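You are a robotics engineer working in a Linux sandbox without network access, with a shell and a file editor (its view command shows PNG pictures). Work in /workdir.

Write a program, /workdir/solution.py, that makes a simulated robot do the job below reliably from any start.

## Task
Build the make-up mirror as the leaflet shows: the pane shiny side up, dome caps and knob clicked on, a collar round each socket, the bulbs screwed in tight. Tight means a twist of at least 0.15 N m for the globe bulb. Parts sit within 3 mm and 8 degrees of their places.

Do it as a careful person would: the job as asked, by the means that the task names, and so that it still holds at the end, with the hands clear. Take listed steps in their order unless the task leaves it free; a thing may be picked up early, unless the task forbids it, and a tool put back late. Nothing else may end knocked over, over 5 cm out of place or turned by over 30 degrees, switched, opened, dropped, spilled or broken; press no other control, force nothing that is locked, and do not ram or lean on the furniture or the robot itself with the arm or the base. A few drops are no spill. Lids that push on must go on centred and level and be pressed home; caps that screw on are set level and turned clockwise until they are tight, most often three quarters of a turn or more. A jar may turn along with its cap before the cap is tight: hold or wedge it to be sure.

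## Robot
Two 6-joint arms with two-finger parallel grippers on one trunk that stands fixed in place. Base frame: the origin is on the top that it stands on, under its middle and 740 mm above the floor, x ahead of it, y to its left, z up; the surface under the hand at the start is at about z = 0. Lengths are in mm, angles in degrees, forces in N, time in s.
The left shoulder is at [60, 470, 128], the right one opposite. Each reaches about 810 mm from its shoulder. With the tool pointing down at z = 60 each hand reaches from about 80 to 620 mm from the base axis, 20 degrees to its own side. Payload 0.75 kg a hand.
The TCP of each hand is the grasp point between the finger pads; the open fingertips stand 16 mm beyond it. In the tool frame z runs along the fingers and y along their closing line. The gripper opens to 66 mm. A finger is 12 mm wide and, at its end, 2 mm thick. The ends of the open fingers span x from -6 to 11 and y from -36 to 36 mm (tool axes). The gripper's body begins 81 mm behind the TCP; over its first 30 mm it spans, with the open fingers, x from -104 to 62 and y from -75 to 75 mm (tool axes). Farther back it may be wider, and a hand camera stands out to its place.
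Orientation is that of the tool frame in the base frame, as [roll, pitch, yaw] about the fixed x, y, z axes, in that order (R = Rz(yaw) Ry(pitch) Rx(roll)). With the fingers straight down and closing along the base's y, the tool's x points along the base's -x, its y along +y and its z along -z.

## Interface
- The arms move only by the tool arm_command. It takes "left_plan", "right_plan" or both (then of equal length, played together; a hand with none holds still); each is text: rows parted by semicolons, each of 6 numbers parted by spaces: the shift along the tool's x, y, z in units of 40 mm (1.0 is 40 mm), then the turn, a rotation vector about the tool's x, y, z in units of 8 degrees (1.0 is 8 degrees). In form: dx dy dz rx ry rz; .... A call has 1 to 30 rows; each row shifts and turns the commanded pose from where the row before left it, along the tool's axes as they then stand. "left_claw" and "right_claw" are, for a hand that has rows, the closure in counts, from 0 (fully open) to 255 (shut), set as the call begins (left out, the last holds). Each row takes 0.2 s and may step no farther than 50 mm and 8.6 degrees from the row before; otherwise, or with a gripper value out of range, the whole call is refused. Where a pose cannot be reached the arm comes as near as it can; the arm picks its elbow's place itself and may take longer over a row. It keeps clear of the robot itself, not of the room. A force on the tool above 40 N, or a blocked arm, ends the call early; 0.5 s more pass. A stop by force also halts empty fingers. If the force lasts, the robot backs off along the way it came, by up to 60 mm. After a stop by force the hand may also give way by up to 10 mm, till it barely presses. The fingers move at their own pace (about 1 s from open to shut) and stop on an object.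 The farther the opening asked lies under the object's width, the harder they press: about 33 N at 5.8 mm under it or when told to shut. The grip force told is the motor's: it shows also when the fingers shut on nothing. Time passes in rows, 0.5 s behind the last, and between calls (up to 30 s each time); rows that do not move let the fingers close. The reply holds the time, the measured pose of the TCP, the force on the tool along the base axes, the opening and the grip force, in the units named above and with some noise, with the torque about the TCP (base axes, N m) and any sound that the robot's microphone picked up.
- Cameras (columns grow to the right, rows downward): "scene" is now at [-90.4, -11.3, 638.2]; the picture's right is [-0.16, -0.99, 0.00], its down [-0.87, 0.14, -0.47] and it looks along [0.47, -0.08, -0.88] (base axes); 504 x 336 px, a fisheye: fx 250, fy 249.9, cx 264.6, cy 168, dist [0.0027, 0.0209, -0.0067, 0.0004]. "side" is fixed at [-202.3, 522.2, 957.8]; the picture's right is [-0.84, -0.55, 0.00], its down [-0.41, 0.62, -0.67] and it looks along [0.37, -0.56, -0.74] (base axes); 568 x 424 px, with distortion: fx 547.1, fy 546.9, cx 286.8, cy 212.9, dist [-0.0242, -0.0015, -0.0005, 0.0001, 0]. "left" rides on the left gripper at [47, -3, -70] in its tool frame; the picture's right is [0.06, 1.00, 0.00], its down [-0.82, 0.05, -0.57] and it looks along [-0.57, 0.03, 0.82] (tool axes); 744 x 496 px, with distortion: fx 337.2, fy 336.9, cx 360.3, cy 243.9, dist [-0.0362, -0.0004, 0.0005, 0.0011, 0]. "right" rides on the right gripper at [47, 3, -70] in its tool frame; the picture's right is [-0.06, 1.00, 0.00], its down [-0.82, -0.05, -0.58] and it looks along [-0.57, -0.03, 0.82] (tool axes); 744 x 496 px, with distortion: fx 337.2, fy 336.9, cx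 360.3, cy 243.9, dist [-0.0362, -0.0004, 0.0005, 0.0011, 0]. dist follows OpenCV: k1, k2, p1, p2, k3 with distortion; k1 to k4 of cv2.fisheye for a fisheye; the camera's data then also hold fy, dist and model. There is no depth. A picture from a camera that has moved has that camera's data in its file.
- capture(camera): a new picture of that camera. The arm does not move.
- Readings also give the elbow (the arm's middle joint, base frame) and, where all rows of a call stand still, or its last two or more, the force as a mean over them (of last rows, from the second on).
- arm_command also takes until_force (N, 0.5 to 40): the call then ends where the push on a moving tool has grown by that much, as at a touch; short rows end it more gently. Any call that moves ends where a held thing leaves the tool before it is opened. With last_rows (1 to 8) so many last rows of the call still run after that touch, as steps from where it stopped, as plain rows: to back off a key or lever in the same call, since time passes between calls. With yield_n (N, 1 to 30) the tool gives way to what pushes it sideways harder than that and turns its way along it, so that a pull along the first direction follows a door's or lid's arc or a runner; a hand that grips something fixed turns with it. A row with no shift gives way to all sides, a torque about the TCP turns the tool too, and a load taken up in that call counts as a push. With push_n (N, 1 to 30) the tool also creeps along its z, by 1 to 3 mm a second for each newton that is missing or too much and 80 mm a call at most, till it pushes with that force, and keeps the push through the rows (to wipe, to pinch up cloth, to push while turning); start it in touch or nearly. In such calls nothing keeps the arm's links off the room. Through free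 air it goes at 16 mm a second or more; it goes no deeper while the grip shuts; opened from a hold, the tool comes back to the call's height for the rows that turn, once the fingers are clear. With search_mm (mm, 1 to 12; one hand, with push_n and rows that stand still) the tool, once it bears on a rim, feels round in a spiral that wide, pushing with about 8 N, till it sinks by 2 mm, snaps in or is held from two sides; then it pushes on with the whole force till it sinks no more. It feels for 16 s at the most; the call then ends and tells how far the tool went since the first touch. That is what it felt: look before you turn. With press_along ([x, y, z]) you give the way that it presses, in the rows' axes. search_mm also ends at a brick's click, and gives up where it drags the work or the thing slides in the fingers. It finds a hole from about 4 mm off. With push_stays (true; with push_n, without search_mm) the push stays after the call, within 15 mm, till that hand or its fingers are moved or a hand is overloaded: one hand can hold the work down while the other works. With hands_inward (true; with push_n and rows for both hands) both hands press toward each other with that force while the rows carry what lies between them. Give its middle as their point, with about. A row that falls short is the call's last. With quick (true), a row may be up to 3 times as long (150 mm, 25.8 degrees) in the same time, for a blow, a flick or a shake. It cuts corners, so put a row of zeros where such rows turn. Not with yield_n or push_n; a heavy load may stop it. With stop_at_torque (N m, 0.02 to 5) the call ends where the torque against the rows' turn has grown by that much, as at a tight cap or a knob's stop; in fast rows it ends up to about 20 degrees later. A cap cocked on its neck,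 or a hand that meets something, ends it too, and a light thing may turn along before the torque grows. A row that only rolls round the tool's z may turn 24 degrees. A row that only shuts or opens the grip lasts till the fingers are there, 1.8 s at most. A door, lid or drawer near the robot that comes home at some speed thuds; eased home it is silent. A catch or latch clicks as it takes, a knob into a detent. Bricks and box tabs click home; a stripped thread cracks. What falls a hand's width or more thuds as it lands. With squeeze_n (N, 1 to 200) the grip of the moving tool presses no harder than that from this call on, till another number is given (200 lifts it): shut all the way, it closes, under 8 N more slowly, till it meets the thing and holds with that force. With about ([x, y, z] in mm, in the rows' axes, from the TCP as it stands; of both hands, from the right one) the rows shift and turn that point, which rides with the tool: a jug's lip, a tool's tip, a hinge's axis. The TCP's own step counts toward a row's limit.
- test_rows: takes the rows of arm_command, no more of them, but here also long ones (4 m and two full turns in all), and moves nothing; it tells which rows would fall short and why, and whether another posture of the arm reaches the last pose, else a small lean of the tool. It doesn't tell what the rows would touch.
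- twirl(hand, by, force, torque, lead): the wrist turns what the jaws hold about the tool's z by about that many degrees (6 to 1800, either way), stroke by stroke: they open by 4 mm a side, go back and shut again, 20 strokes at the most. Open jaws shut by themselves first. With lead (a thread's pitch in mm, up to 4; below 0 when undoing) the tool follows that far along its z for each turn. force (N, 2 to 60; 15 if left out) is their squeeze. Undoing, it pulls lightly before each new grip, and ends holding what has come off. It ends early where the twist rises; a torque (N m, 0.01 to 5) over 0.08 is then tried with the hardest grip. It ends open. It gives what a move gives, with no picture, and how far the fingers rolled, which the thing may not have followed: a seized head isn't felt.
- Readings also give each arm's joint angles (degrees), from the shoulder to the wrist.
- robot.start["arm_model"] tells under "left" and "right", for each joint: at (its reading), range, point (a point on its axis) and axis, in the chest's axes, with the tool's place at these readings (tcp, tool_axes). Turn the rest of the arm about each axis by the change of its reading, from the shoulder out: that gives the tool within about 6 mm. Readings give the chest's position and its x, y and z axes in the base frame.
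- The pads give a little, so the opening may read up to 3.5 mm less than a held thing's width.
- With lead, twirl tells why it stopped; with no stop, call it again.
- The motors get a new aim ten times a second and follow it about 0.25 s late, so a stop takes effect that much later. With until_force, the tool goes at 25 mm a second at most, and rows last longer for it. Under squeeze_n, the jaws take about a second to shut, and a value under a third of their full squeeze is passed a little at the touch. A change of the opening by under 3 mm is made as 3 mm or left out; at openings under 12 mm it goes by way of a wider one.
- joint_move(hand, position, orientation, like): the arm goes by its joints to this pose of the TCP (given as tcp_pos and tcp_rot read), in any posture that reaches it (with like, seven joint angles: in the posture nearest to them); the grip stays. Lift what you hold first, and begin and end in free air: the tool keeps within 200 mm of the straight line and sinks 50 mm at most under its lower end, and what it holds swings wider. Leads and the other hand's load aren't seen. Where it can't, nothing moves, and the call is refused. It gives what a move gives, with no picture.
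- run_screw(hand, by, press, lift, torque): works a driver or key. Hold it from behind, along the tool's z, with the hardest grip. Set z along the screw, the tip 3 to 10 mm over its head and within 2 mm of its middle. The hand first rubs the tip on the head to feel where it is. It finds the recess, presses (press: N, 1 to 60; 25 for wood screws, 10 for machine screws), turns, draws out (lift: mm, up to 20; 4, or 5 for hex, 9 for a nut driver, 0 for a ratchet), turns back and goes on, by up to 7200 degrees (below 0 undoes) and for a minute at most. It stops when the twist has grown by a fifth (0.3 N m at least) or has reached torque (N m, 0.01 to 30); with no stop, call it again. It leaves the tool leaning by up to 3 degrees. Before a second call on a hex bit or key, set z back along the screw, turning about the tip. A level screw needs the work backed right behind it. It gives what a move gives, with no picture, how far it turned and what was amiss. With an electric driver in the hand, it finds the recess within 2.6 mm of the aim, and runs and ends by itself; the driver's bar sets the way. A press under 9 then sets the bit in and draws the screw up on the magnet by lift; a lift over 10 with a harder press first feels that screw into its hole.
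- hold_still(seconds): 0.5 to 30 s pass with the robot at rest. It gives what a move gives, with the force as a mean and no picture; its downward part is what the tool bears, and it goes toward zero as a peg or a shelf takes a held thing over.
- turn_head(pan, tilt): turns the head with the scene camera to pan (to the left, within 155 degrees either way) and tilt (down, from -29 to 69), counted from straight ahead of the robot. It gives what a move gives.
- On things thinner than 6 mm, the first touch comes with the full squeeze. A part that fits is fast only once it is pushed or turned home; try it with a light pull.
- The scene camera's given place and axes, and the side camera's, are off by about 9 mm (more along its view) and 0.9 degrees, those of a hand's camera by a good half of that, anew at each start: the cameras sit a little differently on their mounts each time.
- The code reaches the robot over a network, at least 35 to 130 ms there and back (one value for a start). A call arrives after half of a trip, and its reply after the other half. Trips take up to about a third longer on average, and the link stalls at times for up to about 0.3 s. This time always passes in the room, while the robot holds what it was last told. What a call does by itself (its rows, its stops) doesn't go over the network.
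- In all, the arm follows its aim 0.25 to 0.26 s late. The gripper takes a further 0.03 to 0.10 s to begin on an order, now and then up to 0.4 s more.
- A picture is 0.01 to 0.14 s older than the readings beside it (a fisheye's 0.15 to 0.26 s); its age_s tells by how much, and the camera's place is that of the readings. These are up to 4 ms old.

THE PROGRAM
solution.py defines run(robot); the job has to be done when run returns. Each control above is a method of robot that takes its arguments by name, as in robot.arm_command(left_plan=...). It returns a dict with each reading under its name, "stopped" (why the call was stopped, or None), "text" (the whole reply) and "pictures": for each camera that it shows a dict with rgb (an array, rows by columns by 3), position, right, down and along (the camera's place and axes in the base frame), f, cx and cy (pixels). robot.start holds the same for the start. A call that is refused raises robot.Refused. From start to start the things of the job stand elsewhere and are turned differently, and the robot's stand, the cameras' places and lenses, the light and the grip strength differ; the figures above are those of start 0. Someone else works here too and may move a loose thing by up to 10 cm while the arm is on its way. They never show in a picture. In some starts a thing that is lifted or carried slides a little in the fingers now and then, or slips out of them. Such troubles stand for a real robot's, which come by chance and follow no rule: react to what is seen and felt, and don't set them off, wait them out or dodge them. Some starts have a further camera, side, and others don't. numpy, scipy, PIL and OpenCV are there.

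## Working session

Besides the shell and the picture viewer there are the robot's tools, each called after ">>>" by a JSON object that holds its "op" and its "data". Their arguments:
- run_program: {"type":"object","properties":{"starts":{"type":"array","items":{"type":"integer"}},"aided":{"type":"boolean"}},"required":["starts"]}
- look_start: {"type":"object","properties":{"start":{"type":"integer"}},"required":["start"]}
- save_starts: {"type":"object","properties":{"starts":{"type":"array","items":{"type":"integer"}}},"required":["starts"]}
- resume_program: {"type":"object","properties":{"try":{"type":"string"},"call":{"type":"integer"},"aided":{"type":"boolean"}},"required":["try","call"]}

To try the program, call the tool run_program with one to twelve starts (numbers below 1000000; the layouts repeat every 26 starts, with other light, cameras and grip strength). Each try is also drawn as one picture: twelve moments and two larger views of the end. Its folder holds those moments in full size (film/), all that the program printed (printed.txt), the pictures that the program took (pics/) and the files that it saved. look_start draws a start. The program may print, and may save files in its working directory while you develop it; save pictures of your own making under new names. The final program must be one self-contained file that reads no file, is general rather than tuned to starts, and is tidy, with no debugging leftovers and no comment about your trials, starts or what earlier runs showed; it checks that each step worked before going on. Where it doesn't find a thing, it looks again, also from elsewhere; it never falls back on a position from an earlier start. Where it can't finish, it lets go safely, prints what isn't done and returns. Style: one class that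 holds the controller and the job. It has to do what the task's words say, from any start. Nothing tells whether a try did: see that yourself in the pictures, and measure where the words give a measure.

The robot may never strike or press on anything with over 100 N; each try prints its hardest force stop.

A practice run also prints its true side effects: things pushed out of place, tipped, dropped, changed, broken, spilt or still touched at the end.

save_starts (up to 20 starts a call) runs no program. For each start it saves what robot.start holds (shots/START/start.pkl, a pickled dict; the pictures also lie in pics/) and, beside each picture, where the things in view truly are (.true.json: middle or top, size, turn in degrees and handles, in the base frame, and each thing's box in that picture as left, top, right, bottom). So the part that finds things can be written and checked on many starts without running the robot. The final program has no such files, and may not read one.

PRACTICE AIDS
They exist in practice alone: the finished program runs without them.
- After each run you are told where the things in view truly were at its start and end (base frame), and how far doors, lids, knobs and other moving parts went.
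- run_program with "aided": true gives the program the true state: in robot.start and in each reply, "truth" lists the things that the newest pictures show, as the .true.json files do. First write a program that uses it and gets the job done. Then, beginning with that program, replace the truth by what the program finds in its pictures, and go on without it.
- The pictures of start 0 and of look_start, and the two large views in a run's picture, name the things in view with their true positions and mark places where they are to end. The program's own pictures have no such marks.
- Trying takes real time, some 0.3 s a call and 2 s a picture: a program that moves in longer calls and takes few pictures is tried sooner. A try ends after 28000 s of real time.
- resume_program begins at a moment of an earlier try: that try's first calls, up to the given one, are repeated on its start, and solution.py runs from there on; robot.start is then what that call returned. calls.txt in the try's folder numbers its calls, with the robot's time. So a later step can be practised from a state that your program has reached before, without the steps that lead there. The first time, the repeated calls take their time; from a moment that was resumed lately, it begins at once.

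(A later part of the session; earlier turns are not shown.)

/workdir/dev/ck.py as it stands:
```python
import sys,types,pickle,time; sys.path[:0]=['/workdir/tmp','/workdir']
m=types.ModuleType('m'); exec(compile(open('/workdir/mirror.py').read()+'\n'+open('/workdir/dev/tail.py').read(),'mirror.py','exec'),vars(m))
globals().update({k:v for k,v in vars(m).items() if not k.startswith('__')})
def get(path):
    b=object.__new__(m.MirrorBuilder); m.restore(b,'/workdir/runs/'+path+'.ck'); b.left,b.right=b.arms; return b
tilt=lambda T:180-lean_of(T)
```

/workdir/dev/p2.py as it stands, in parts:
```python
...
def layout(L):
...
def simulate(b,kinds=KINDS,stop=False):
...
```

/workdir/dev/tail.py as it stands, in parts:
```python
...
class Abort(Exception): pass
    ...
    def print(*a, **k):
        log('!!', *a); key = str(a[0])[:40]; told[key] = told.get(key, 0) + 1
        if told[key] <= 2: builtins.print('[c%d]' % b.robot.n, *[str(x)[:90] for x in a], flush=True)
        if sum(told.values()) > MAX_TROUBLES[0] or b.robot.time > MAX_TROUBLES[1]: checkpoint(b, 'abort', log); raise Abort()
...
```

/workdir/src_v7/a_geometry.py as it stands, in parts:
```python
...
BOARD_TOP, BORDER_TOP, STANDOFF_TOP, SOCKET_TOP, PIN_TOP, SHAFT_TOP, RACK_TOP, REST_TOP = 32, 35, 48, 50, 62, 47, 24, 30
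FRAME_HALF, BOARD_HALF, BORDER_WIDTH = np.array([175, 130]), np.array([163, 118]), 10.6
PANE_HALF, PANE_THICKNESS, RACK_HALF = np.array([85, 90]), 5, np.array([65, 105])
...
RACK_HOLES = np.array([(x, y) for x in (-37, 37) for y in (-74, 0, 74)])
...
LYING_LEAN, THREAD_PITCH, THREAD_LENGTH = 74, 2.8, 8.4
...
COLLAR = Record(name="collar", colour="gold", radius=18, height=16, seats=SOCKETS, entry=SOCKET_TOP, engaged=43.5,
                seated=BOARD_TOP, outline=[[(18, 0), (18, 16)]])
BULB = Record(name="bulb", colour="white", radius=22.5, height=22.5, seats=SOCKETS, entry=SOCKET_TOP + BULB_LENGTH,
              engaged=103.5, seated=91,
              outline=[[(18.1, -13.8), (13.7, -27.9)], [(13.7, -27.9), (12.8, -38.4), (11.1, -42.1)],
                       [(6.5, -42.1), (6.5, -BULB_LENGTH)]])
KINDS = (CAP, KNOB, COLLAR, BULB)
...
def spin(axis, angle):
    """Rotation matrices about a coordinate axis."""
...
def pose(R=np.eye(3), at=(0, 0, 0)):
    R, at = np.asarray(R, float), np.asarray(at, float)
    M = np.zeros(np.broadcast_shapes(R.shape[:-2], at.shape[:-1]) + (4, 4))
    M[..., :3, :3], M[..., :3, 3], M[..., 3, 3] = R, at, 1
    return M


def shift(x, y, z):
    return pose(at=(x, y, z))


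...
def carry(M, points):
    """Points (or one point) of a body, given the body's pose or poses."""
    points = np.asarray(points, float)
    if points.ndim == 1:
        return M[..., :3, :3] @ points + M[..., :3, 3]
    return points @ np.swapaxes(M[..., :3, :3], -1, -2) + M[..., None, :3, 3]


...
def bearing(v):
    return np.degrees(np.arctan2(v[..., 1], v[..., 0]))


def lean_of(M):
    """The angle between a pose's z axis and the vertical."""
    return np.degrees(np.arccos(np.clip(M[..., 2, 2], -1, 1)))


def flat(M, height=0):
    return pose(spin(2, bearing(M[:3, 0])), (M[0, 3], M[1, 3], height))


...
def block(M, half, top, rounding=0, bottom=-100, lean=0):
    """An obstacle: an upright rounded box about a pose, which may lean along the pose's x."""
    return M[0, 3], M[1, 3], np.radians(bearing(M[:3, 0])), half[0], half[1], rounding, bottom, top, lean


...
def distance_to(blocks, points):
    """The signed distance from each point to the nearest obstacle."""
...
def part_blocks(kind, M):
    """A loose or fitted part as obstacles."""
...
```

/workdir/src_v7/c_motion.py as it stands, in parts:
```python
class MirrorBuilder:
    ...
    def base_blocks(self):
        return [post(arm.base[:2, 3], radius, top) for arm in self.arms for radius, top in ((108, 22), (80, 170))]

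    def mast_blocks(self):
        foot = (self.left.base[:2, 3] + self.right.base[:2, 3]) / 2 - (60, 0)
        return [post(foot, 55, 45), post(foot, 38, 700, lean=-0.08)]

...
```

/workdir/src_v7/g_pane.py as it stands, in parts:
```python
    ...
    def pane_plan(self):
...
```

```bash
cd /workdir; sed -n 291,520p src/e_parts.py
```

```text
            raise RuntimeError("no way is found to take a %s and fit it" % parts[0].kind.name)
        arm, part, tool, hooked = plan.arm, plan.part, plan.tool, plan.width == OPEN_WIDTH
        if hooked:
            part, tool = self.close_in(plan, lifted(tool, 30), plan.width)
        else:
            self.park(self.other(arm))
            self.travel(arm, self.joints(arm, lifted(tool, 40)), plan.width)
        if tool is not None:
            self.settle(arm, lifted(tool, 12), plan.tip, 2, 3)
            self.settle(arm, lifted(tool, 2), plan.tip, 2, 1.5)
            if hooked:
                self.press(arm, 1.5, 6)
            self.glide(arm, pose(at=plan.way) @ self.tool(arm), pace=0.15)
            self.rise(arm, 40)
            part.pose, part.doubt = plan.moved.pose, 1000
            self.glance(arm, self.middle(part), 260)

    def pick(self, grasp):
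        """Look at the part from close by, take it and lift it; false if it lies otherwise than the plan had it."""
        arm, kind, width = grasp.arm, grasp.part.kind, grasp.width
        part, tool = self.close_in(grasp, grasp.tool @ shift(0, 0, -HOVER), width)
        if tool is None:
            return False
        point = carry(inv(tool), part.pose[:3, 3])
        try:
            self.settle(arm, tool @ shift(0, 0, -20), point, 2.5, 4)
            self.settle(arm, tool, point, *((1.8, 3) if kind is BULB else (1.3, 1.3)))
            held = Record(kind=kind, grip=squared(kind, inv(self.tool(arm)) @ part.pose), origin=part.pose, tries=0)
            self.set_fingers(arm, 0, squeeze_n=FULL_SQUEEZE)
            self.forget(part)
            if not self.holds(arm, span(kind, held.grip)):
                raise RuntimeError("the fingers closed to %.0f mm, not on the %s" % (arm.width, kind.name))
        except RuntimeError:
            self.set_fingers(arm, width)
            self.glide(arm, tool @ shift(0, 0, -HOVER))  # going straight up might scoop the part
            raise
        arm.held = held
        self.rise(arm, 55)
        return True

    @staticmethod
    def holds(arm, size=None):
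        """Whether the fingers have stopped on a thing of this size, or else on what the hand is taken to hold."""
        size = size or span(arm.held.kind, arm.held.grip)
        return abs(arm.width - size + 1.5) < min(size / 2, 4.5)

    def measure_grip(self, arm, view):
        """Find how the held part lies in the fingers now; gives the pieces of its body."""
        kind = arm.held.kind
        if not self.holds(arm):
            raise RuntimeError("the %s has slipped out" % kind.name)
        start = view.tool @ arm.held.grip
        pivot = pose(view.tool[:3, :3], centre(kind, start))
        spread = (3, 0.7, 3, 6, 10, 6) if kind is BULB else (2, 0.5, 2, 2, 4, 2 * (kind is COLLAR))

        def fit_from(slides, turns):
            moves = [pose(spin(1, turn), (x, 0, z)) for x, z in slides for turn in turns]
            return self.track(view, kind, [pivot @ move @ inv(pivot) @ start for move in moves], spread, pivot)

        seen = fit_from([(0, 0), (0, 4), (4, 0), (-4, 0), (0, -4), (0, 8)], [0])
        if seen.share <= (0.6 if kind is CAP else 0.8):  # a cap's outline hardly shows a turn
            slides = [(0, 0)] + [(-4, 5), (4, 5)] * (kind is BULB)
            seen = best_fit([seen, fit_from(slides, (12, -12, 25, -25, 40, -40, 60, -60))])
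        seen = self.righted(view, seen, spread, pivot)
        if seen.share < 0.5:
            raise RuntimeError("the %s is not seen well in the fingers" % kind.name)
        arm.held.grip = inv(view.tool) @ seen.pose
        if kind is BULB and abs(slant_of(arm.held.grip)) < BASE_IN_SIGHT:  # the base is somewhere behind the globe
            arm.held.grip = pose(spin(1, 165), arm.held.grip[:3, 3])
        return self.bodies(view, kind, seen.pose)

    def aim(self, arm, place):
        """Measure both the frame and the grip over a seat, and give the tool pose with the part at the seat's entry."""
        kind, view = arm.held.kind, self.look(arm)
        frame = self.measure_frame(view, self.measure_grip(arm, view))
        R = turn_onto(place.tool[:3, :3] @ arm.held.grip[:3, 2], frame[:3, 2]) @ place.tool[:3, :3]
        return pose(R, carry(frame, np.r_[kind.seats[place.seat], kind.entry]) - R @ arm.held.grip[:3, 3])

    def let_go(self, arm):
        self.set_fingers(arm, 2 * arm.held.kind.radius + 12)
        arm.held = None
        self.rise(arm, HOVER)

    def click(self, arm, point):
        """Push down harder and harder until a snap is heard, and let up again.

        Each joint is led by just what it gives, so that the tool neither leans nor pushes sideways.
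        """
        leads = forward(arm.q - np.outer(CLICK_FORCES, joint_give(arm.q + arm.offset, point)))[0]
        lowest, step = carry(self.tool(arm), point)[2] - 6, 0
        while not self.snapped and step + 1 < len(leads) and carry(self.tool(arm), point)[2] > lowest:
            if self.command(arm, rows_between(leads[step:step + 2]) + [np.zeros(6)] * 2)["stopped"]:
                return
            step += 1
        self.command(arm, rows_between(leads[step::-1]) + [np.zeros(6)])

    def hover(self, arm, tool):
        """Joint angles with the held part over its seat, drawn back so that it hides little of the seat."""
        kind, grip = arm.held.kind, arm.held.grip
        above = lifted(tool, kind.entry + 20 - (tool @ grip)[2, 3])
        back = -unit(above[:3, 0] * (1, 1, 0)) * kind.radius * (kind is not BULB)
        q = self.joints(arm, pose(at=np.outer((1, 0.5, 0), back)) @ above)
        free = np.isfinite(self.crowding(arm, q, self.obstacles(), arm.width))
        return q[free.argmax() if free.any() else -1]

    def insert(self, arm, place):
        """Feel the held part into its seat and let go of it; caps and the knob are pressed until they click.

        A part that has turned in the fingers is kept for a new plan.
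        """
        kind = arm.held.kind
        bottom, clicks = kind.seated + THREAD_LENGTH * (kind is BULB), kind is CAP or kind is KNOB
        entry = place.tool
        for _ in range(2):
            self.travel(arm, self.hover(arm, entry))
            entry = self.aim(arm, place)
            turn = norm(untwist(inv(entry) @ self.tool(arm))[3:])
            if turn > 10:
                return
            if turn < 4:
                break

        def offset():
            return (self.load_pose(arm) - entry @ arm.held.grip)[:3, 3]

        def sinks(force, rows, **options):
            self.press(arm, force, rows, **options)
            if bottom + 3 < kind.entry + offset()[2] < kind.entry - 2.5:
                self.press(arm, 4, 12)
            return kind.entry + offset()[2] < kind.engaged

        self.snapped = False
        ahead = -unit(entry[:3, 0] * (1, 1, 0))
        stretch = 2.5 if kind is BULB else 1  # how far off a bulb's base is from the camera is hard to see
        for step in PECKS @ [stretch * ahead, spin(2, 90) @ ahead]:
            aimed = pose(at=step) @ entry
            self.glide(arm, lifted(aimed, 9))
            self.settle(arm, lifted(aimed, 1.8), arm.held.grip[:3, 3], 0.5, 1)
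            self.glide(arm, lifted(aimed, -2), pace=0.05)
            if sinks(3, 8):
                break
        else:
            if kind is not BULB:
                sinks(4, 5, search_mm=4)
        entered = kind.entry + offset()[2] < kind.engaged and norm(offset()[:2]) < (5 if clicks else 9)
        if entered and clicks:
            self.click(arm, arm.held.grip[:3, 3])
        if not self.snapped and (not entered or clicks and norm(offset()[:2]) > 4):
            raise RuntimeError("the %s does not enter its seat" % kind.name)
        part = self.note_fitted(kind, place.seat, bottom)
        self.let_go(arm)
        part.done = clicks and self.snapped
        if kind is not BULB and not part.done:
            self.inspect(arm, self.look(arm), part)

    def inspect(self, arm, view, part):
        """See how a part lies that was left at its seat. It is done, or gets pressed home, or counts as loose again."""
        kind = part.kind
        frame = self.measure_frame(view, self.bodies(view, kind, self.seat_pose(part)))
        home = frame @ shift(*kind.seats[part.seat], kind.seated)
        traces = partial(body_traces, kind=kind)
        seen = best_fit([fit(view, traces, lifted(home, up), (0.5, 0.5, 2, 1, 1, 0), (6, 4, 3, 2)) for up in (0, 3, 6)])
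        off = carry(inv(home), seen.pose[:3, 3]) if seen.share > 0.6 and seen.count > 15 else np.full(3, np.inf)
        part.tries += 1
        if norm(off[:2]) < 2.5 and lean_of(seen.pose) < 6:
            if off[2] < 2.5 and (kind is COLLAR or part.tries > 2):
                part.done = True
                return
            if kind is not COLLAR and off[2] < kind.engaged - kind.seated + 1 and part.tries < 3:
                return self.push_home(arm, part, carry(home, (0, 0, off[2] + kind.height)))
        leans = [pose(spin(2, yaw) @ spin(1, lean)) for lean in (15, 30) for yaw in range(0, 360, 45)]
        starts = [lifted(home, up) @ shift(0, 0, 8) @ M @ shift(0, 0, -8) for M in [np.eye(4)] + leans
                  for up in np.linspace(0, kind.entry - kind.seated, 3)]
        seen = self.track(view, kind, starts, (3, 3, 3, 6, 6, 0))
        if seen.share > 0.65 and seen.whole > 0.4:
            self.loose.append(Record(kind=kind, pose=seen.pose, doubt=500))
        elif part.tries < 4 and overlap(view, home, kind, (view.masks[kind.colour] - 0.3) * (view.hidden == 0)) >= 0:
            raise RuntimeError("it is not clear whether the %s is home" % kind.name)
        self.unfit(part)
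        raise RuntimeError("the %s is not home in its seat" % kind.name)

    def note_fitted(self, kind, seat, height):
        self.fitted.append(Record(kind=kind, seat=seat, height=height, done=False, tries=0))
        return self.fitted[-1]

    def unfit(self, part):
        self.fitted = [other for other in self.fitted if other is not part]

    def push_home(self, arm, part, top):
        """Press on the top of a cap or the knob with the shut fingertips."""
        tip = FINGER_CORNERS.mean(0)
        tools, tilts = tool_poses(top + (0, 0, 3), tip, range(0, 360, 15), range(-24, 37, 6))
        cost = self.best(arm, tools, self.obstacles(skip=part), 0, up=20) + abs(tilts) / 6
        if cost.min() == np.inf:
            raise RuntimeError("the %s cannot be pressed from above" % part.kind.name)
        tool = tools[cost.argmin()]
        lowest = min(FINGER_CORNERS * (1, 0, 1), key=lambda corner: tool[2, :3] @ corner)
        tool = tool @ pose(at=tip - lowest)
        self.snapped = False
        self.travel(arm, self.joints(arm, lifted(tool, 20)), 0)
        self.settle(arm, tool, lowest, 0.7, 1.5)
        self.press(arm, 3, 4)
        self.click(arm, lowest)
        part.done = self.snapped
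        self.rise(arm, 30)

    def laying_held(self, arm, places):
        for steeper in (0, 14, 28) if arm.held.kind is BULB else (0,):
            lay = self.laying(arm, arm.held, arm.held.grip, places, steeper=steeper)
            if lay:
                return lay
        return None

    def lay_down(self, arm, lay):
        """Set the held part down on the table, once the place is seen to be free and the grip to be fit for it."""
        kind, target = arm.held.kind, lay.place.pose
        self.travel(arm, self.joints(arm, lifted(lay.tool, 40)))
        view = self.look(arm)
        self.observe(self.hiding(view, self.measure_grip(arm, view), 6))
        lay = self.laying_held(arm, [lay.place])
        if lay is None or distance_to(self.obstacles(), target[None, :3, 3])[0] < kind.radius + 6:
            raise RuntimeError("the %s cannot be laid down here" % kind.name)
        self.travel(arm, self.joints(arm, lifted(lay.tool, 25)))
        self.settle(arm, lifted(lay.tool, 7), arm.held.grip[:3, 3], 3, 2)
        self.press(arm, 1.5, 6)
        laid = pose(target[:3, :3], np.r_[self.load_pose(arm)[:2, 3], target[2, 3]])
        self.loose.append(Record(kind=kind, pose=laid, doubt=1000))
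        self.let_go(arm)
        self.observe(self.look(arm))
```

```bash
cd /workdir; cat src/g_pane.py; cat dev/tail.py exp/full.py
```

```text
    # ---- The pane ----

    def find_pane(self):
        """Look at the pane from above and fit its outline."""
        expected = self.pane if self.pane is not None else self.rest
        if expected is None:
            self.find_large_things()
            raise RuntimeError("the pane is not to be seen")
        arm = self.nearest_arm(expected[:3, 3])
        self.park(self.other(arm))
        view = self.look_at(arm, expected[:3, 3], 340)
        self.observe(view)
        around = self.hiding(view, map(block_points, self.frame_blocks()[:1]), 1)
        rough = search_from_above(around, 1 - 2 * view.masks["green"], REST_TOP + PANE_THICKNESS, PANE_HALF,
                                  bearing(expected[:3, 0]) + np.arange(-45, 45, 5))[0]
        starts = [M @ pose(spin(2, turn)) for M in (expected, lifted(rough, REST_TOP)) for turn in (0, 90)]
        seen = max((fit(view, pane_traces, start, (20, 20, 1, 0, 0, 5), (24, 16, 10, 6, 4, 2, 2)) for start in starts),
                   key=lambda result: result.count)
        if seen.share < 0.6 or seen.whole < 0.4:
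            raise RuntimeError("the pane is not where it was")
        self.pane = self.rest = seen.pose

    @staticmethod
    def taking_poses(hold, pane):
        """Before the pane, with a finger under its edge, and with the fingers about to close on the tilted pane."""
        edge = pane @ hold.edge
        before, under = (pane_hold(edge @ shift(x, 0, -5), hold.slew, hold.flip, 24, OPEN_WIDTH) for x in (-45, 0))
        return np.array([before, under, pane_hold(hinged(edge, hold.half + 42, 16), hold.slew, hold.flip)])

    def over_pins(self, hold, height):
        """The pane's pose, tilted, with its far holes this high over the standoffs."""
        seat = self.frame @ pose(spin(2, hold.turn), np.r_[PANE_SEAT, STANDOFF_TOP + height])
        return hinged(seat @ hold.edge, hold.span, hold.tilt) @ inv(hold.edge)

    def leaving_poses(self, hold):
        """Openings and tool poses that let the pane's near edge slide down the lower finger."""
        edge = self.frame @ pose(spin(2, hold.turn), np.r_[PANE_SEAT, STANDOFF_TOP]) @ hold.edge
        height = min(hold.span * np.sin(np.radians(hold.tilt)), 29)
        return [(width, pane_hold(edge @ shift(x, 0, z), hold.slew, hold.flip, tilt, width, depth))
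                for width, x, z, tilt, depth in ((22, 2, height, 30, 28), (42, 1, 16, 42, 24), (42, -26, 16, 42, 24))]

    def carrying_way(self, arm, grip, start, end):
        """Joint angles that take the pane up, across and down, clear of things; None if there is no such way."""
        blocks, inward = self.obstacles(skip="pane"), unit((arm.base - end)[:3, 3] * (1, 1, 0))
        for up, back in itertools.product((35, 20, 60), (0, 30, 60)):
            top = max(start[2, 3], end[2, 3]) + up
            above = [lifted(M, top - M[2, 3]) for M in (start, end)]
            corners = [start, above[0]] + [pose(at=back * inward) @ M for M in above if back] + [above[1], end]
            way = np.vstack([self.line(arm, a, b) for a, b in zip(corners, corners[1:])])
            if abs(np.diff(way, axis=0)).max() < 20:
                if self.gaps(arm, way[4:], blocks, PANE_THICKNESS, Record(kind=None, grip=grip)).min() > 3:
                    return way
        return None

    def pane_holds(self, arm, slews, places):
        """Ways to hold the pane by an edge, to lift it off its rest and to lower it on the pins, with their costs."""
        blocks, holds = self.obstacles(skip="pane"), []
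        for side, along, slew, flip in itertools.product(range(4), places, slews, (-1, 1)):
            half = PANE_HALF[side % 2]
            edge = pose(spin(2, 90 * side)) @ shift(-half, along, 0)
            hold = Record(arm=arm, edge=edge, half=half, span=2 * half - 19, slew=slew, flip=flip)
            hold.grip = inv(pane_hold(hold.edge, slew, flip))
            off_balance = abs(hold.grip[0, 3] - 4)
            taking = self.taking_poses(hold, self.pane)
            if off_balance > 45 or np.isnan(self.joints(arm, taking)).any():
                continue
            cost = self.best(arm, taking, blocks, OPEN_WIDTH, up=30).mean() + off_balance / 12 + abs(slew) / 30
            for turn, tilt in itertools.product((0, 180), (10, 13, 16)) if np.isfinite(cost) else []:
                way = Record(**vars(hold), turn=turn, tilt=tilt)
                tool = self.over_pins(way, 7) @ inv(way.grip)
                way.cost = cost + tilt / 3 + self.best(arm, tool[None], blocks, PANE_THICKNESS, up=30)[0]
                for width, tool in self.leaving_poses(way) if np.isfinite(way.cost) else []:
                    way.cost += self.best(arm, tool[None], blocks, width, up=15)[0] / 3
                holds += [way] * int(np.isfinite(way.cost))
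        return holds

    def pane_plan(self):
        for slews, places in (range(-45, 46, 15), (0, -20, 20, -38, 38)), (range(-50, 51, 5), range(-48, 49, 8)):
            holds = [hold for arm in self.arms for hold in self.pane_holds(arm, slews, places)]
            for hold in by_cost(holds):
                ends = self.taking_poses(hold, self.pane)[-1], self.over_pins(hold, 30) @ inv(hold.grip)
                if self.carrying_way(hold.arm, hold.grip, *ends) is not None:
                    return hold
        raise RuntimeError("no way is found to take the pane to the frame")

    def take_pane(self, hold):
        arm = hold.arm
        self.park(self.other(arm))
        self.travel(arm, self.joints(arm, lifted(self.taking_poses(hold, self.pane)[0], 30)), OPEN_WIDTH)
        seen = fit(self.look(arm), pane_traces, self.pane, (3, 3, 2, 0.2, 0.2, 0.7), (14, 8, 4, 2, 2))
        if seen.share < 0.5:
            raise RuntimeError("the pane is not where it was")
        self.pane = self.rest = flat(seen.pose, seen.pose[2, 3])
        before, under, closing = self.taking_poses(hold, self.pane)
        self.settle(arm, before, (0, 0, 0), 3, 1.5)
        self.glide(arm, under, pace=0.25)
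        self.settle(arm, closing, (0, 0, 0), 2)
        self.set_fingers(arm, 0, squeeze_n=FULL_SQUEEZE)
        if not self.holds(arm, PANE_THICKNESS):
            self.leave_pane(arm, before, under)
            raise RuntimeError("the fingers did not close on the pane")
        arm.held, self.pane = Record(kind=None, grip=hold.grip, hold=hold, origin=self.pane, tries=0), None

    def carry_pane(self, arm, goal):
        way = self.carrying_way(arm, arm.held.grip, self.tool(arm), goal)
        if way is None:
            raise RuntimeError("there is no free way to carry the pane")
        self.drive(arm, way, pace=0.4)

    def return_pane(self, arm):
        """Lay the held pane back on its rest."""
        hold = arm.held.hold
        slid = hold.grip @ inv(arm.held.grip)
        before, under, closing = self.taking_poses(hold, self.rest)
        self.park(self.other(arm))
        self.carry_pane(arm, lifted(closing @ slid, 15))
        self.settle(arm, closing @ slid, (0, 0, 0), 3, 2)
        arm.held, self.pane = None, self.rest
        self.leave_pane(arm, before, under)

    def leave_pane(self, arm, before, under):
        self.set_fingers(arm, OPEN_WIDTH)
        self.glide(arm, under, pace=0.2)
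        self.glide(arm, before)
        self.rise(arm, 40)

    def measure_pane(self, arm, view):
        """Find the held pane against the frame in the other hand's view; gives its pose."""
        if not self.holds(arm):
            raise RuntimeError("the pane has slipped out")
        tool, start = self.tool(arm), self.load_pose(arm)
        view = self.hiding(view, [ball(radius, carry(tool, point)) for *point, radius in gripper_balls(arm.width)], 8)
        seen = best_fit([fit(view, pane_traces, start, (8, 8, 4, 0.03, 0.03, 3), reaches, start)
                         for reaches in ((20, 14, 8, 5, 3, 2, 2), (9, 6, 4, 3, 2, 2), (4, 3, 2, 2))])
        if seen.share < 0.45 or seen.whole < 0.3:
            raise RuntimeError("the pane is not seen well in the fingers")
        outline = carry(seen.pose, np.c_[np.sign(HOLES) * PANE_HALF, np.zeros(4)])
        frame = self.measure_frame(view, [outline])
        arm.held.grip = inv(tool) @ self.frame @ inv(frame) @ seen.pose
        return self.load_pose(arm)

    def set_pane(self, arm):
        """Thread the far holes on their pins while the other hand's camera watches, then let the near edge down."""
        hold, watcher = arm.held.hold, self.other(arm)
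        self.carry_pane(arm, self.over_pins(hold, 30) @ inv(arm.held.grip))
        far = HOLES[carry(inv(hold.edge), np.c_[HOLES, np.zeros(4)])[:, 0] > hold.half]
        far = np.c_[far, np.zeros(2)]
        pins = PIN_TOP - STANDOFF_TOP
        self.pane = self.load_pose(arm)
        try:
            view = self.look_at(watcher, carry(self.over_pins(hold, pins), far.mean(0) * 0.5), 300)
        finally:
            self.pane = None
        for height in pins + 10, pins + 3, pins + 3, pins + 3, pins + 3:
            off = carry(self.measure_pane(arm, view), far) - carry(self.over_pins(hold, pins + 3), far)
            if norm(off[:, :2], axis=1).max() < 0.9 and abs(off[:, 2]).max() < 2:
                break
            grip = arm.held.grip
            self.settle(arm, self.over_pins(hold, height) @ inv(grip), carry(grip, far.mean(0)), 0.5, 1)
            view = self.look(watcher)
        for _ in range(2):
            self.glide(arm, self.over_pins(hold, pins - 8) @ inv(arm.held.grip), pace=0.05)
        off = carry(self.measure_pane(arm, self.look(watcher)), far) - carry(self.over_pins(hold, pins), far)
        if norm(off[:, :2], axis=1).max() > 3 or off[:, 2].mean() > -1:
            raise RuntimeError("the pane's holes have missed the pins")
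        arm.held, self.pane = None, self.frame @ shift(*PANE_SEAT, STANDOFF_TOP)
        for width, tool in self.leaving_poses(hold):
            self.set_fingers(arm, width)
            self.glide(arm, tool, pace=0.2)
        self.rise(arm, 40)
        self.park(watcher)

    def inspect_pane(self):
        """Look at the pane on the frame; it is fitted if all its holes are down on their studs."""
        arm = self.nearest_arm(self.pane[:3, 3])
        self.park(self.other(arm))
        view = self.look_at(arm, self.on_frame(PANE_SEAT, STANDOFF_TOP), 330, (60, 70, 50, 80, 40))
        seat = self.measure_frame(view) @ shift(*PANE_SEAT, STANDOFF_TOP)
        down = fit(view, pane_traces, seat, (1, 1, 0, 0, 0, 0.5), (5, 3, 2, 2))
        free = best_fit([fit(view, pane_traces, lifted(seat, up), (4, 4, 6, 3, 3, 2), (14, 8, 5, 3, 2, 2))
                         for up in (0, 7, 14)])
        seen = free if free.count > 1.1 * down.count else down
        if seen.share < 0.55:
            raise RuntimeError("the pane is not seen on the frame")
        holes = np.c_[HOLES, np.zeros(4)]
        if norm(carry(seen.pose, holes) - carry(seat, holes), axis=1).max() > 4:
            raise RuntimeError("the pane is not down on its standoffs")
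        self.pane_fitted = True

    def fit_pane(self):
        """Take one step toward fitting the pane."""
        arm = self.holder()
        if arm and arm.held.tries < 5:
            arm.held.tries += 1
            self.set_pane(arm)
        elif arm:
            self.return_pane(arm)
        elif self.pane is not None and self.pane[2, 3] > STANDOFF_TOP - 5:
            self.inspect_pane()
        else:
            self.find_pane()
            self.take_pane(self.pane_plan())

import pickle, time as _time, traceback, os
np.set_printoptions(precision=2, suppress=True, linewidth=200)
cv2.setNumThreads(1)
class Rec:
    def __init__(s, robot):
        s.r = robot; s.start = robot.start; s.Refused = robot.Refused; s.n = 0; s.time = robot.start['time']; s.pics = 0
        s.f = open('log.pkl', 'wb'); s.dump(('start', {}, robot.start))
    def dump(s, e):
        n, k, r = e; r = dict(r)
        if r.get('pictures'): r['pictures'] = {c: dict(p, rgb=cv2.imencode('.png', p['rgb'], [cv2.IMWRITE_PNG_COMPRESSION, 1])[1] if n == 'start' else None) for c, p in r['pictures'].items()}
        pickle.dump((n, k, r), s.f); s.f.flush()
    def __getattr__(s, n):
        f = getattr(s.r, n)
        def g(**k):
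            try: r = f(**k)
            except s.Refused as e:
                s.dump((n, k, dict(refused=str(e)))); raise
            s.n += 1; s.time = r.get('time', s.time); s.pics += n == 'capture'; s.last = r; s.dump((n, k, r)); return r
        return g
def state(b):
    d = {k: v for k, v in vars(b).items() if k != 'robot'}
    return d
def checkpoint(b, name, log=None):
    class P(pickle.Pickler):
        def persistent_id(s, o):
            for i, k in enumerate(KINDS):
                if o is k: return i
    P(open(name + '.ck', 'wb')).dump(state(b)); log('checkpoint', name) if log else say(b, 'checkpoint', name)
def restore(b, path):
    class U(pickle.Unpickler):
        def persistent_load(s, i): return KINDS[i]
    vars(b).update(U(open(path, 'rb')).load())
def say(b, *a):
    print('[%d c%d p%d]' % (b.robot.time, b.robot.n, b.robot.pics), *a, flush=True)
def parts(b):
    return ' '.join('%s(%.0f,%.0f,%.0f%s)' % (p.kind.name[:4], *p.pose[:3, 3], '|%.0f' % lean_of(p.pose) if lean_of(p.pose) > 1 else '') for p in sorted(b.loose, key=lambda p: p.kind.name))
def brief(b, arm, r):
    import re
    t = [l for l in r['text'].split('\n') if not re.match(r'(left|right)[_ ](tcp|force|ft|grip|grasp|joint|elbow|mean)|chest|head|time', l)]
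    return 'F %s w %.1f %s' % (np.array(r.get(arm.name + '_mean force', r[arm.name + '_force'])), arm.width, ' '.join(t)[:260])
def where(b, arm, seat):
    return carry(b.tool(arm), arm.held.grip[:3, 3]) - b.on_frame(arm.held.kind.seats[seat])
def resumed(robot, path):
    b = object.__new__(MirrorBuilder); restore(b, '/workdir/runs/' + path + '.ck'); b.robot = Rec(robot)
    b.left, b.right = b.arms
    b.read(robot.start if 'left_tcp_pos' in robot.start else robot.hold_still(seconds=0.5)); return b
class Abort(Exception): pass
MAX_TROUBLES = [14, 2600]
def traced(b):
    """Write a trace of the steps into trace.txt; print only troubles."""
    global print
    import builtins
    T = open('trace.txt', 'w'); B = MirrorBuilder
    def log(*a): builtins.print('[%d c%d]' % (b.robot.time, b.robot.n), *a, file=T, flush=True)
    told = {}
    def print(*a, **k):
        log('!!', *a); key = str(a[0])[:40]; told[key] = told.get(key, 0) + 1
        if told[key] <= 2: builtins.print('[c%d]' % b.robot.n, *[str(x)[:90] for x in a], flush=True)
        if sum(told.values()) > MAX_TROUBLES[0] or b.robot.time > MAX_TROUBLES[1]: checkpoint(b, 'abort', log); raise Abort()
    def wrap(name, text):
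        f = getattr(B, name)
        def g(s, *a, **k):
            r = f(s, *a, **k)
            try: log(name, text(r, *a, **k))
            except Exception as e: log(name, 'log error', repr(e))
            return r
        setattr(B, name, g)
    def rel(arm):
        p = b.load_pose(arm)[:3, 3]
        if arm.held.kind is None: return p
        d = [p - b.on_frame(x) for x in arm.held.kind.seats]; return min(d, key=norm)
    tl = lambda T_: 180 - lean_of(T_)
    wrap('plan', lambda r, kind: 'none' if r is None else '%s %s at %s lean %.0f tilt %.0f cost %.1f %s' % (kind.name, r.grasp.arm.name, r.grasp.part.pose[:3, 3].round(), lean_of(r.grasp.part.pose), tl(r.grasp.tool), r.cost, 'relay %s' % r.lay.place.pose[:3, 3] if r.lay else ''))
    wrap('drag_out', lambda r, kind: parts(b)); wrap('glance', lambda r, arm, p, d, *a, **k: '%s %s' % (d, parts(b) if d < 300 else ''))
    wrap('pick', lambda r, g: '%s w %.1f' % (r, g.arm.width))
    wrap('measure_grip', lambda r, arm, v: '%s %s' % (arm.held.grip[:3, 3], arm.held.grip[:3, 2]))
    wrap('measure_frame', lambda r, *a: '%s %.2f' % (r[:3, 3], bearing(r[:3, 0])))
    wrap('track', lambda r, v, kind, *a: 'n %d share %.2f z %.1f lean %.1f' % (r.count, r.share, r.pose[2, 3], lean_of(r.pose)))
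    wrap('settle', lambda r, arm, goal, point, *a: carry(b.tool(arm), point) - carry(goal, point))
    wrap('press', lambda r, arm, f, n, **k: '%s %s %s %s' % (f, k or '', rel(arm) if arm.held else b.tool(arm)[:3, 3], brief(b, arm, r)))
    wrap('click', lambda r, arm, p: '%s %s' % (b.snapped, rel(arm) if arm.held else b.tool(arm)[:3, 3]))
    wrap('measure_globe', lambda r, arm, part: '%s h %.1f' % (r - b.on_frame(SOCKETS[part.seat]), part.height))
    wrap('roll', lambda r, arm, *a, **k: '%.0f %s tz %.2f' % (arm.q[5], r['stopped'] and r['stopped'][:50], r[arm.name + '_ft_torque'][2]))
    wrap('tighten', lambda r, arm: '%s %.1f %s' % (r, arm.q[5], b.robot.last[arm.name + '_ft_torque']))
    wrap('screwing_stance', lambda r, part: '%s seat %d cost %.1f %d..%d' % (r.arm.name, part.seat, r.cost, r.least, r.most))
    wrap('inspect', lambda r, arm, v, part: '%s %d done %s' % (part.kind.name, part.seat, part.done))
    wrap('insert', lambda r, arm, place: 'DONE seat %d' % place.seat); wrap('screw_in', lambda r, part: 'DONE')
    wrap('find_frame_again', lambda r, arm: '%s %.1f' % (b.frame[:3, 3], bearing(b.frame[:3, 0])))
    wrap('find_pane', lambda r: '%s %.1f' % (b.pane[:3, 3], bearing(b.pane[:3, 0])))
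    wrap('pane_plan', lambda h: 'side %.0f t %.0f slew %d flip %d turn %d tilt %d c %.1f' % (bearing(h.edge[:3, 0]), inv(h.edge)[1, 3], h.slew, h.flip, h.turn, h.tilt, h.cost))
    wrap('take_pane', lambda r, h: 'w %.1f' % h.arm.width)
    wrap('measure_pane', lambda r, arm, v: 'grip change %s far holes %s F %s' % (untwist(inv(arm.held.hold.grip) @ arm.held.grip), np.array([h_ - s_ for h_ in carry(r, np.c_[HOLES, np.zeros(4)]) for s_ in [min((b.on_frame(x) for x in STUDS), key=lambda s_: norm(s_ - h_))] if h_[2] < r[2, 3]]).ravel(), b.robot.last.get(arm.name + '_force')))
    wrap('inspect_pane', lambda r: 'DONE')
    wrap('search', lambda r, *a: parts(b)); wrap('prepare', lambda r: parts(b))
    wrap('calibrate', lambda r, arm: '%s %s %s' % (arm.name, untwist(inv(arm.shoulder) @ arm.base), arm.offset))
    f = B.persist; count = [0]
    def persist(s, *a, **k):
        checkpoint(b, 'step%d' % count[0], log); count[0] += 1
        return f(s, *a, **k)
    B.persist = persist
    return log
def run(robot):
    b = MirrorBuilder(Rec(robot)); traced(b)
    try: b.build()
    except Abort: pass
    except Exception: traceback.print_exc()
```

```bash
cd /workdir; cat dev/p2.py; ls shots | head -40 | tr '\n' ' '
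```

```text
from ck import *
import glob,os,copy
cv2.setNumThreads(1)
np.set_printoptions(precision=1,suppress=True,linewidth=200)
def layout(L):
    for f in sorted(glob.glob('/workdir/runs/0*_start*/step1.ck'),reverse=True):
        r=f.split('/')[-2]
        if int(r[:3])>=17 and int(r.split('start')[1])%26==L:
            b=get(r+'/step1')
            if b.right.calibrated:
                for k,v in vars(m.MirrorBuilder(type('R',(),dict(start=pickle.load(open('/workdir/shots/0/start.pkl','rb'))))())).items():
                    if not hasattr(b,k): setattr(b,k,v)
                return b
    import p1
    w=p1.world(L); b=object.__new__(m.MirrorBuilder); vars(b).update(vars(w))
    for p in b.loose: p.kind=next(k for k in KINDS if k.name==p.kind.name)
    return b
def simulate(b,kinds=KINDS,stop=False):
    out=''
    b.pane_fitted=True; b.place_frame(b.frame)
    for kind in kinds:
        out+=' |'
        for i in range(16):
            if not b.open_seats(kind) or not any(p.kind is kind for p in b.loose): break
            for a in b.arms: a.q=a.home.copy()
            p=b.plan(kind)
            if p is None:
                out+=' FAIL%s seats%s'%([tuple(map(int,x.pose[:2,3])) for x in b.loose if x.kind is kind],b.open_seats(kind))
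                if stop: return out
                break
            g=p.grasp; b.forget(g.part); a=g.arm; a.q=b.joints(a,g.tool)
            if p.lay: b.loose.append(Record(kind=g.part.kind,pose=p.lay.place.pose,doubt=500)); out+=' %s>'%(a.name[0])+('%.0f(%.0f,%.0f)'%(p.cost,*g.part.pose[:2,3]) if p.cost>18 else '')
            else:
                pl=b.insertion(a,g.part,g.grip); r=Record(kind=kind,seat=pl.seat,height=kind.seated,done=True,tries=0); out+=' %s%.0f'%(a.name[0],p.cost)+('(%.0f,%.0f)'%tuple(g.part.pose[:2,3]) if p.cost>14 else ''); b.fitted.append(r)
                if kind is BULB:
                    try: r.height=99; st=b.screwing_stance(r); t=tilt(b.tool(st.arm,b.upright(st.arm,b.seat_pose(r)[:3,3]))); out+='/%d'%t*bool(t>2)+('' if st.most-st.least==320 else '[%d]'%(st.most-st.least)); r.height=91
                    except RuntimeError: out+='/NOSCREW'
    return out
if __name__=='__main__':
  for s in map(int,sys.argv[1:]):
    b=layout(s); t=time.time(); print('%d n%d'%(s,len(b.loose)),simulate(b),'%.0fs'%(time.time()-t),flush=True)
0 1 10 11 12 122 13 14 148 15 16 17 174 18 19 2 20 200 21 22 23 24 25 3 4 44 5 6 7 70 8 9 96 
```

```bash
cd /workdir/dev; cat > q1.py <<'E'
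from p2 import *
W={}
for L in range(26):
    b=layout(L); W[L]=b
    f=lambda M:'(%4.0f,%4.0f,%4.0f)'%(M[0,3],M[1,3],bearing(M[:3,0])) if M is not None else None
    print(L,'frame',f(b.frame),'pane',f(b.pane),'rack',f(b.rack),'leaf',f(b.leaflet),'base',b.left.base[:3,3],b.right.base[:3,3],len(b.loose))
E
OMP_NUM_THREADS=1 python q1.py
```

```text
0 frame ( 331,-114, -88) pane ( 460, 216, -90) rack ( 438,-450,   0) leaf ( 524,-114,   1) base [ 53.  487.4 130.7] [  67.9 -450.8  127.4] 16
1 frame ( 334,  89, -90) pane ( 420, 428, -86) rack ( 421,-230,   0) leaf ( 549,  96,   0) base [ 41.6 459.5 127.6] [  55.  -480.8  127.6] 17
2 frame ( 290,  41,-175) pane ( 424, 292,   2) rack ( 437,-265,  -0) leaf ( 556,  52,   1) base [ 65.9 478.  128.3] [  65.9 -466.1  128.5] 17
3 frame ( 323, 105, -90) pane ( 392, 460, -90) rack ( 388,-197,   0) leaf ( 496, 109,  -0) base [ 61.7 489.7 128.3] [  69.9 -447.   127.8] 17
4 frame ( 343, 153, -89) pane ( 308, 492,  82) rack ( 434,-165,   1) leaf ( 562, 159,   1) base [ 50.8 470.2 127.1] [  78.3 -472.5  130.1] 17
5 frame ( 329,  36, -89) pane ( 448, 368, -82) rack ( 407,-277,  -1) leaf ( 535,  43,  -1) base [ 46.9 469.7 129.2] [  39.7 -467.7  127.8] 17
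6 frame ( 345,  51, -91) pane ( 432, 360,  14) rack ( 425,-271,  -1) leaf ( 568, -45,   1) base [ 78.4 475.8 127.4] [  41.  -466.1  126.6] 16
7 frame ( 349,  45, -89) pane ( 468, 368, -86) rack ( 440,-274,   1) leaf ( 544,  45,   1) base [ 62.  459.3 128.4] [  79.  -483.3  128. ] 17
8 frame ( 322, 150, -89) pane ( 368, 484, -70) rack ( 405,-166,   2) leaf ( 524, 192,  -4) base [ 32.1 465.5 128.2] [  44.3 -472.3  129.1] 17
9 frame ( 354, -33, -87) pane ( 368, 296, -78) rack ( 447,-373,   1) leaf ( 546,-114,  -4) base [ 56.  455.1 128.8] [  73.2 -481.   127.5] 17
10 frame ( 311, 190, -91) pane ( 464, 476, -90) rack ( 421,-161,  -1) leaf ( 545, 147,  -3) base [ 55.3 483.  128.9] [  47.7 -456.7  129. ] 17
11 frame ( 309,   8,  -7) pane ( 444, 376,  82) rack ( 444,-278,   0) leaf ( 555,  37,   4) base [ 63.1 462.7 128.6] [  79.  -471.8  128.1] 17
12 frame ( 345, 140, -91) pane ( 472, 476,  86) rack ( 435,-181,   0) leaf ( 546, 152,  -1) base [ 69.7 463.7 128.1] [  59.7 -472.3  128.6] 18
13 frame ( 290,  93,  83) pane ( 320, 388, -90) rack ( 369,-225,   0) leaf ( 491, 100,  -3) base [ 51.8 463.6 127.5] [  47.2 -474.2  128.9] 17
14 frame ( 365, 167,  99) pane ( 488, 480,   6) rack ( 421,-167,   0) leaf ( 545, 149,  -0) base [ 42.6 471.8 127.9] [  48.2 -472.3  129.4] 17
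15 frame ( 308,  32, 178) pane ( 448, 412, -66) rack ( 449,-268,   0) leaf ( 580,  50,  -1) base [ 74.1 470.9 128.8] [  85.  -467.1  127.9] 16
16 frame ( 394, 175, -93) pane ( 444, 496,   6) rack ( 448,-159,   0) leaf ( 575, 193,   0) base [ 74.9 476.2 128.7] [  71.  -455.6  127.2] 17
17 frame ( 332,  16, -90) pane ( 380, 316, -90) rack ( 421,-321,  -0) leaf ( 529,  -8,   4) base [ 58.  471.9 127.9] [  56.3 -466.8  129.3] 17
18 frame ( 318,  27, -87) pane ( 428, 332,  82) rack ( 372,-311,  -1) leaf ( 482,   3,  -3) base [ 58.5 483.8 128.3] [  55.1 -453.1  128.3] 17
19 frame ( 346,  40, -90) pane ( 392, 400, -86) rack ( 441,-262,   0) leaf ( 572,  59,  -1) base [ 70.4 475.4 127.8] [  67.8 -463.7  128.5] 17
20 frame ( 350, 160, -90) pane ( 432, 504,  -6) rack ( 434,-159,  -0) leaf ( 559, 165,   0) base [ 63.4 478.6 128.3] [  61.5 -459.   129.7] 17
21 frame ( 352,  96, -88) pane ( 304, 452,  10) rack ( 443,-223,   1) leaf ( 510, 178,   0) base [ 51.3 456.2 128.4] [  74.9 -482.5  128.2] 17
22 frame ( 348, 154, -90) pane ( 400, 500,  82) rack ( 436,-165,   0) leaf ( 567, 169,   3) base [ 61.8 473.7 128.2] [  67.6 -473.4  129. ] 17
23 frame ( 356,  51, -93) pane ( 468, 384,  -6) rack ( 429,-263,  -2) leaf ( 548,  46,   1) base [ 71.1 462.4 128.3] [  71.2 -473.5  127.8] 16
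24 frame ( 326, 154, -97) pane ( 464, 488,   6) rack ( 434,-177,  -1) leaf ( 553, 117,   1) base [ 67.6 465.6 127.7] [  59.7 -475.4  129.4] 17
25 frame ( 390,  58, -89) pane ( 384, 348, -90) rack ( 440,-268,  -1) leaf ( 570,  52,  -5) base [ 76.8 475.4 128.4] [  67.6 -463.6  127.4] 17
```

```bash
cd /workdir/dev; cat > q2.py <<'E'
from p2 import *
W={L:layout(L) for L in range(26)}
def outline(M,half,n=20):
    t=np.linspace(-1,1,n)
    P=np.array([(s*half[0],u*half[1],5) for s in(-1,1) for u in t]+[(u*half[0],s*half[1],5) for s in(-1,1) for u in t])
    return carry(flat(M),P)
def big(b):
    return dict(frame=block(b.frame,FRAME_HALF,99),pane=block(b.pane,PANE_HALF,99),rack=block(b.rack,RACK_HALF,99),leaf=block(b.leaflet@shift(60,0,0),(60,210),99))
def gapsof(b):
    B=big(b); f=outline(b.frame,FRAME_HALF); p=outline(b.pane,PANE_HALF)
    return [distance_to([B[k]],f).min() for k in('pane','rack','leaf')]+[distance_to([B['leaf']],p).min(),distance_to(b.base_blocks(),p).min()]
def pts(p):
    if p.kind is BULB: return carry(p.pose,[(0,0,0),(0,0,-32),(0,0,-52)])*(1,1,0)+(0,0,5),np.array([22.5,14,8])
    return p.pose[None,:3,3]*(1,1,0)+(0,0,5),np.array([p.kind.radius])
def pgap(b,p,others):
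    P,r=pts(p); B=big(b)
    g=[(distance_to([B[k]],P)-r).min() for k in B]+[(distance_to(b.base_blocks()+b.mast_blocks(),P)-r).min()]
    o=[q for x in others if x is not p for q in part_blocks(x.kind,x.pose)]
    return g+[(distance_to(o,P)-r).min() if o else 999]
if __name__=='__main__':
    G=np.array([gapsof(b) for b in W.values()]); print('frame-pane,rack,leaf; pane-leaf,base'); print(np.sort(G,0)[:4])
    for k in KINDS:
        G=np.array([pgap(b,p,b.loose) for b in W.values() for p in b.loose if p.kind is k and p.pose[2,3]<40])
        R=np.array([min(norm(p.pose[:2,3]-a.base[:2,3]) for a in b.arms) for b in W.values() for p in b.loose if p.kind is k])
        X=np.array([p.pose[:2,3] for b in W.values() for p in b.loose if p.kind is k])
        print(k.name,len(G),'frame pane rack leaf robot other', 'reach',np.sort(R)[[0,1,-2,-1]],X.min(0),X.max(0)); print(np.sort(G,0)[:4])
E
OMP_NUM_THREADS=1 python q2.py
```

```text
frame-pane,rack,leaf; pane-leaf,base
[[ 16.7  20.7  17.9  23.1  53.7]
 [ 25.5  21.6  23.1  23.4  55.2]
 [ 25.8  22.7  25.   29.3  70.2]
 [ 26.2  28.7  33.   33.3 113.3]]
dome cap 102 frame pane rack leaf robot other reach [133.4 136.2 525.6 547.6] [  38.9 -110.6] [532.5 666.2]
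[[ 13.4   2.6 209.2  21.7  16.4  21.1]
 [ 28.2  11.6 281.2  25.1  19.2  21.1]
 [ 28.9  23.5 290.1  32.4  22.3  27.3]
 [ 29.3  25.1 292.5  34.5  24.2  27.3]]
knob 24 frame pane rack leaf robot other reach [126.4 137.  488.7 494.1] [ 8.2 72. ] [521.7 577.9]
[[ 22.3  18.9 286.9  43.3   6.4  30.6]
 [ 27.2  25.2 330.4  88.3  17.   35.1]
 [ 29.8  32.1 336.7 110.8  19.   36.9]
 [ 32.   35.9 348.7 193.7  44.1  47.7]]
collar 155 frame pane rack leaf robot other reach [127.6 130.9 641.2 667.3] [ -36.3 -594.3] [688.  151.5]
[[ 21.1 237.2  21.1  22.2   1.6  -1.5]
 [ 22.8 246.6  22.9  24.4   4.9  17.8]
 [ 24.7 316.7  23.1  26.5   6.   18.1]
 [ 29.2 360.3  23.7  30.1   9.5  20.9]]
bulb 134 frame pane rack leaf robot other reach [165.9 167.4 654.  659.4] [   3.9 -656.7] [698.2  28.2]
[[  6.4 350.  -24.5  -2.3  14.6 -23.6]
 [ 36.4 370.1 -19.6  14.5  27.  -23.6]
 [ 41.9 372.9 -16.   15.7  35.4  -4. ]
 [ 46.6 380.7  -5.   20.3  36.9  -2.8]]
```

```bash
cd /workdir/dev; cat > q3.py <<'E'
from q2 import *
import traceback
POOL={k.name:[(p.pose,b.frame[1,3]) for b in W.values() for p in b.loose if p.kind is k and p.pose[2,3]<40 and (k is BULB or lean_of(p.pose)<5)] for k in KINDS}
def synth(seed):
    R=np.random.default_rng(seed)
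    while True:
        L=int(R.integers(26)); A=W[L]; b=object.__new__(m.MirrorBuilder); vars(b).update(vars(A)); b.loose=[]; b.fitted=[]; b.shunned=[]
        yaw=R.choice([-90,-90,-90,90,0,180])+R.choice([0,1])*R.uniform(-10,10)
        b.frame=pose(spin(2,yaw),A.frame[:3,3]+np.r_[R.uniform(-30,20),R.uniform(-20,20),0])
        b.pane=b.rest=pose(spin(2,-90+R.uniform(-10,25)+90*R.choice([0,0,0,1])),A.pane[:3,3]+np.r_[R.uniform(-60,40),R.uniform(-30,30),0])
        g=gapsof(b)
        if min(g[:4])>18 and g[4]>50 and b.frame[0,3]>285: break
    for k in KINDS[::-1]:
        n=len(k.seats)
        if k is BULB:
            inr=int(R.choice([0,0,1,1,2]))
            for h in R.permutation(6)[:inr]: b.loose.append(Record(kind=k,pose=b.rack@shift(*RACK_HOLES[h],RACK_TOP+42),doubt=300))
            n-=inr
        while n:
            M,y=POOL[k.name][R.integers(len(POOL[k.name]))]
            at=M[:3,3]+np.r_[R.normal(0,40,2),0]+(0,0.5*(b.frame[1,3]-y),0)
            at[2]=22.5 if k is BULB else 0
            p=Record(kind=k,pose=pose(spin(2,R.uniform(0,360))@spin(1,LYING_LEAN if k is BULB else 0),at),doubt=300)
            g=pgap(b,p,b.loose); reach=min(norm(at[:2]-a.base[:2,3]) for a in b.arms)
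            if min(g[:4])>20 and g[4]>12 and g[5]>19 and 128<reach<(660 if k in (BULB,) or k is COLLAR else 550) and -30<at[0]<700 and abs(at[1])<665:
                b.loose.append(p); n-=1
    for a in b.arms: a.q=a.home.copy(); a.held=None
    return L,b
if __name__=='__main__':
  for s in range(int(sys.argv[1]),int(sys.argv[2])):
    t=time.time()
    try:
        L,b=synth(s)
        try: h=b.pane_plan(); o='pane %s%.0f'%(h.arm.name[0],h.cost)
        except RuntimeError as e: o='PANEFAIL'
        print(s,'L%d'%L,'(%.0f,%.0f,%.0f)'%(*b.frame[:2,3],bearing(b.frame[:3,0])),o,simulate(b),'%.0fs'%(time.time()-t),flush=True)
    except Exception: print(s,'EXC',traceback.format_exc()[-400:],flush=True)
E
sed -i 's/(660 if k in (BULB,) or k is COLLAR else 550)/(660 if k is BULB or k is COLLAR else 550)/' q3.py
OMP_NUM_THREADS=1 timeout 500 python q3.py 0 3
```

```text
0 L22 (319,166,81) pane l14  | l2 l3 l4 l5 | l2 | r2 r3 r3 l6 r> l3 r> l5 | r3 r2 r3 r> l5 r> l7 r> l5 7s
1 L12 (363,132,83) pane l18  | l1 l2 l3 l4 | l4 | r2 r2 r4 r> l4 r> l4 r> l4 | r2 r3 r3/4[160] l> l2 r> l6 r> l6 10s
2 L14 (342,164,-90) pane l14  | l1 l2 l2 l3 | l1 | r2 r3 r4 l5 l8 r> l4 | r2 r2/2 r2 r> l4 r> l4 r> l4 7s
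```

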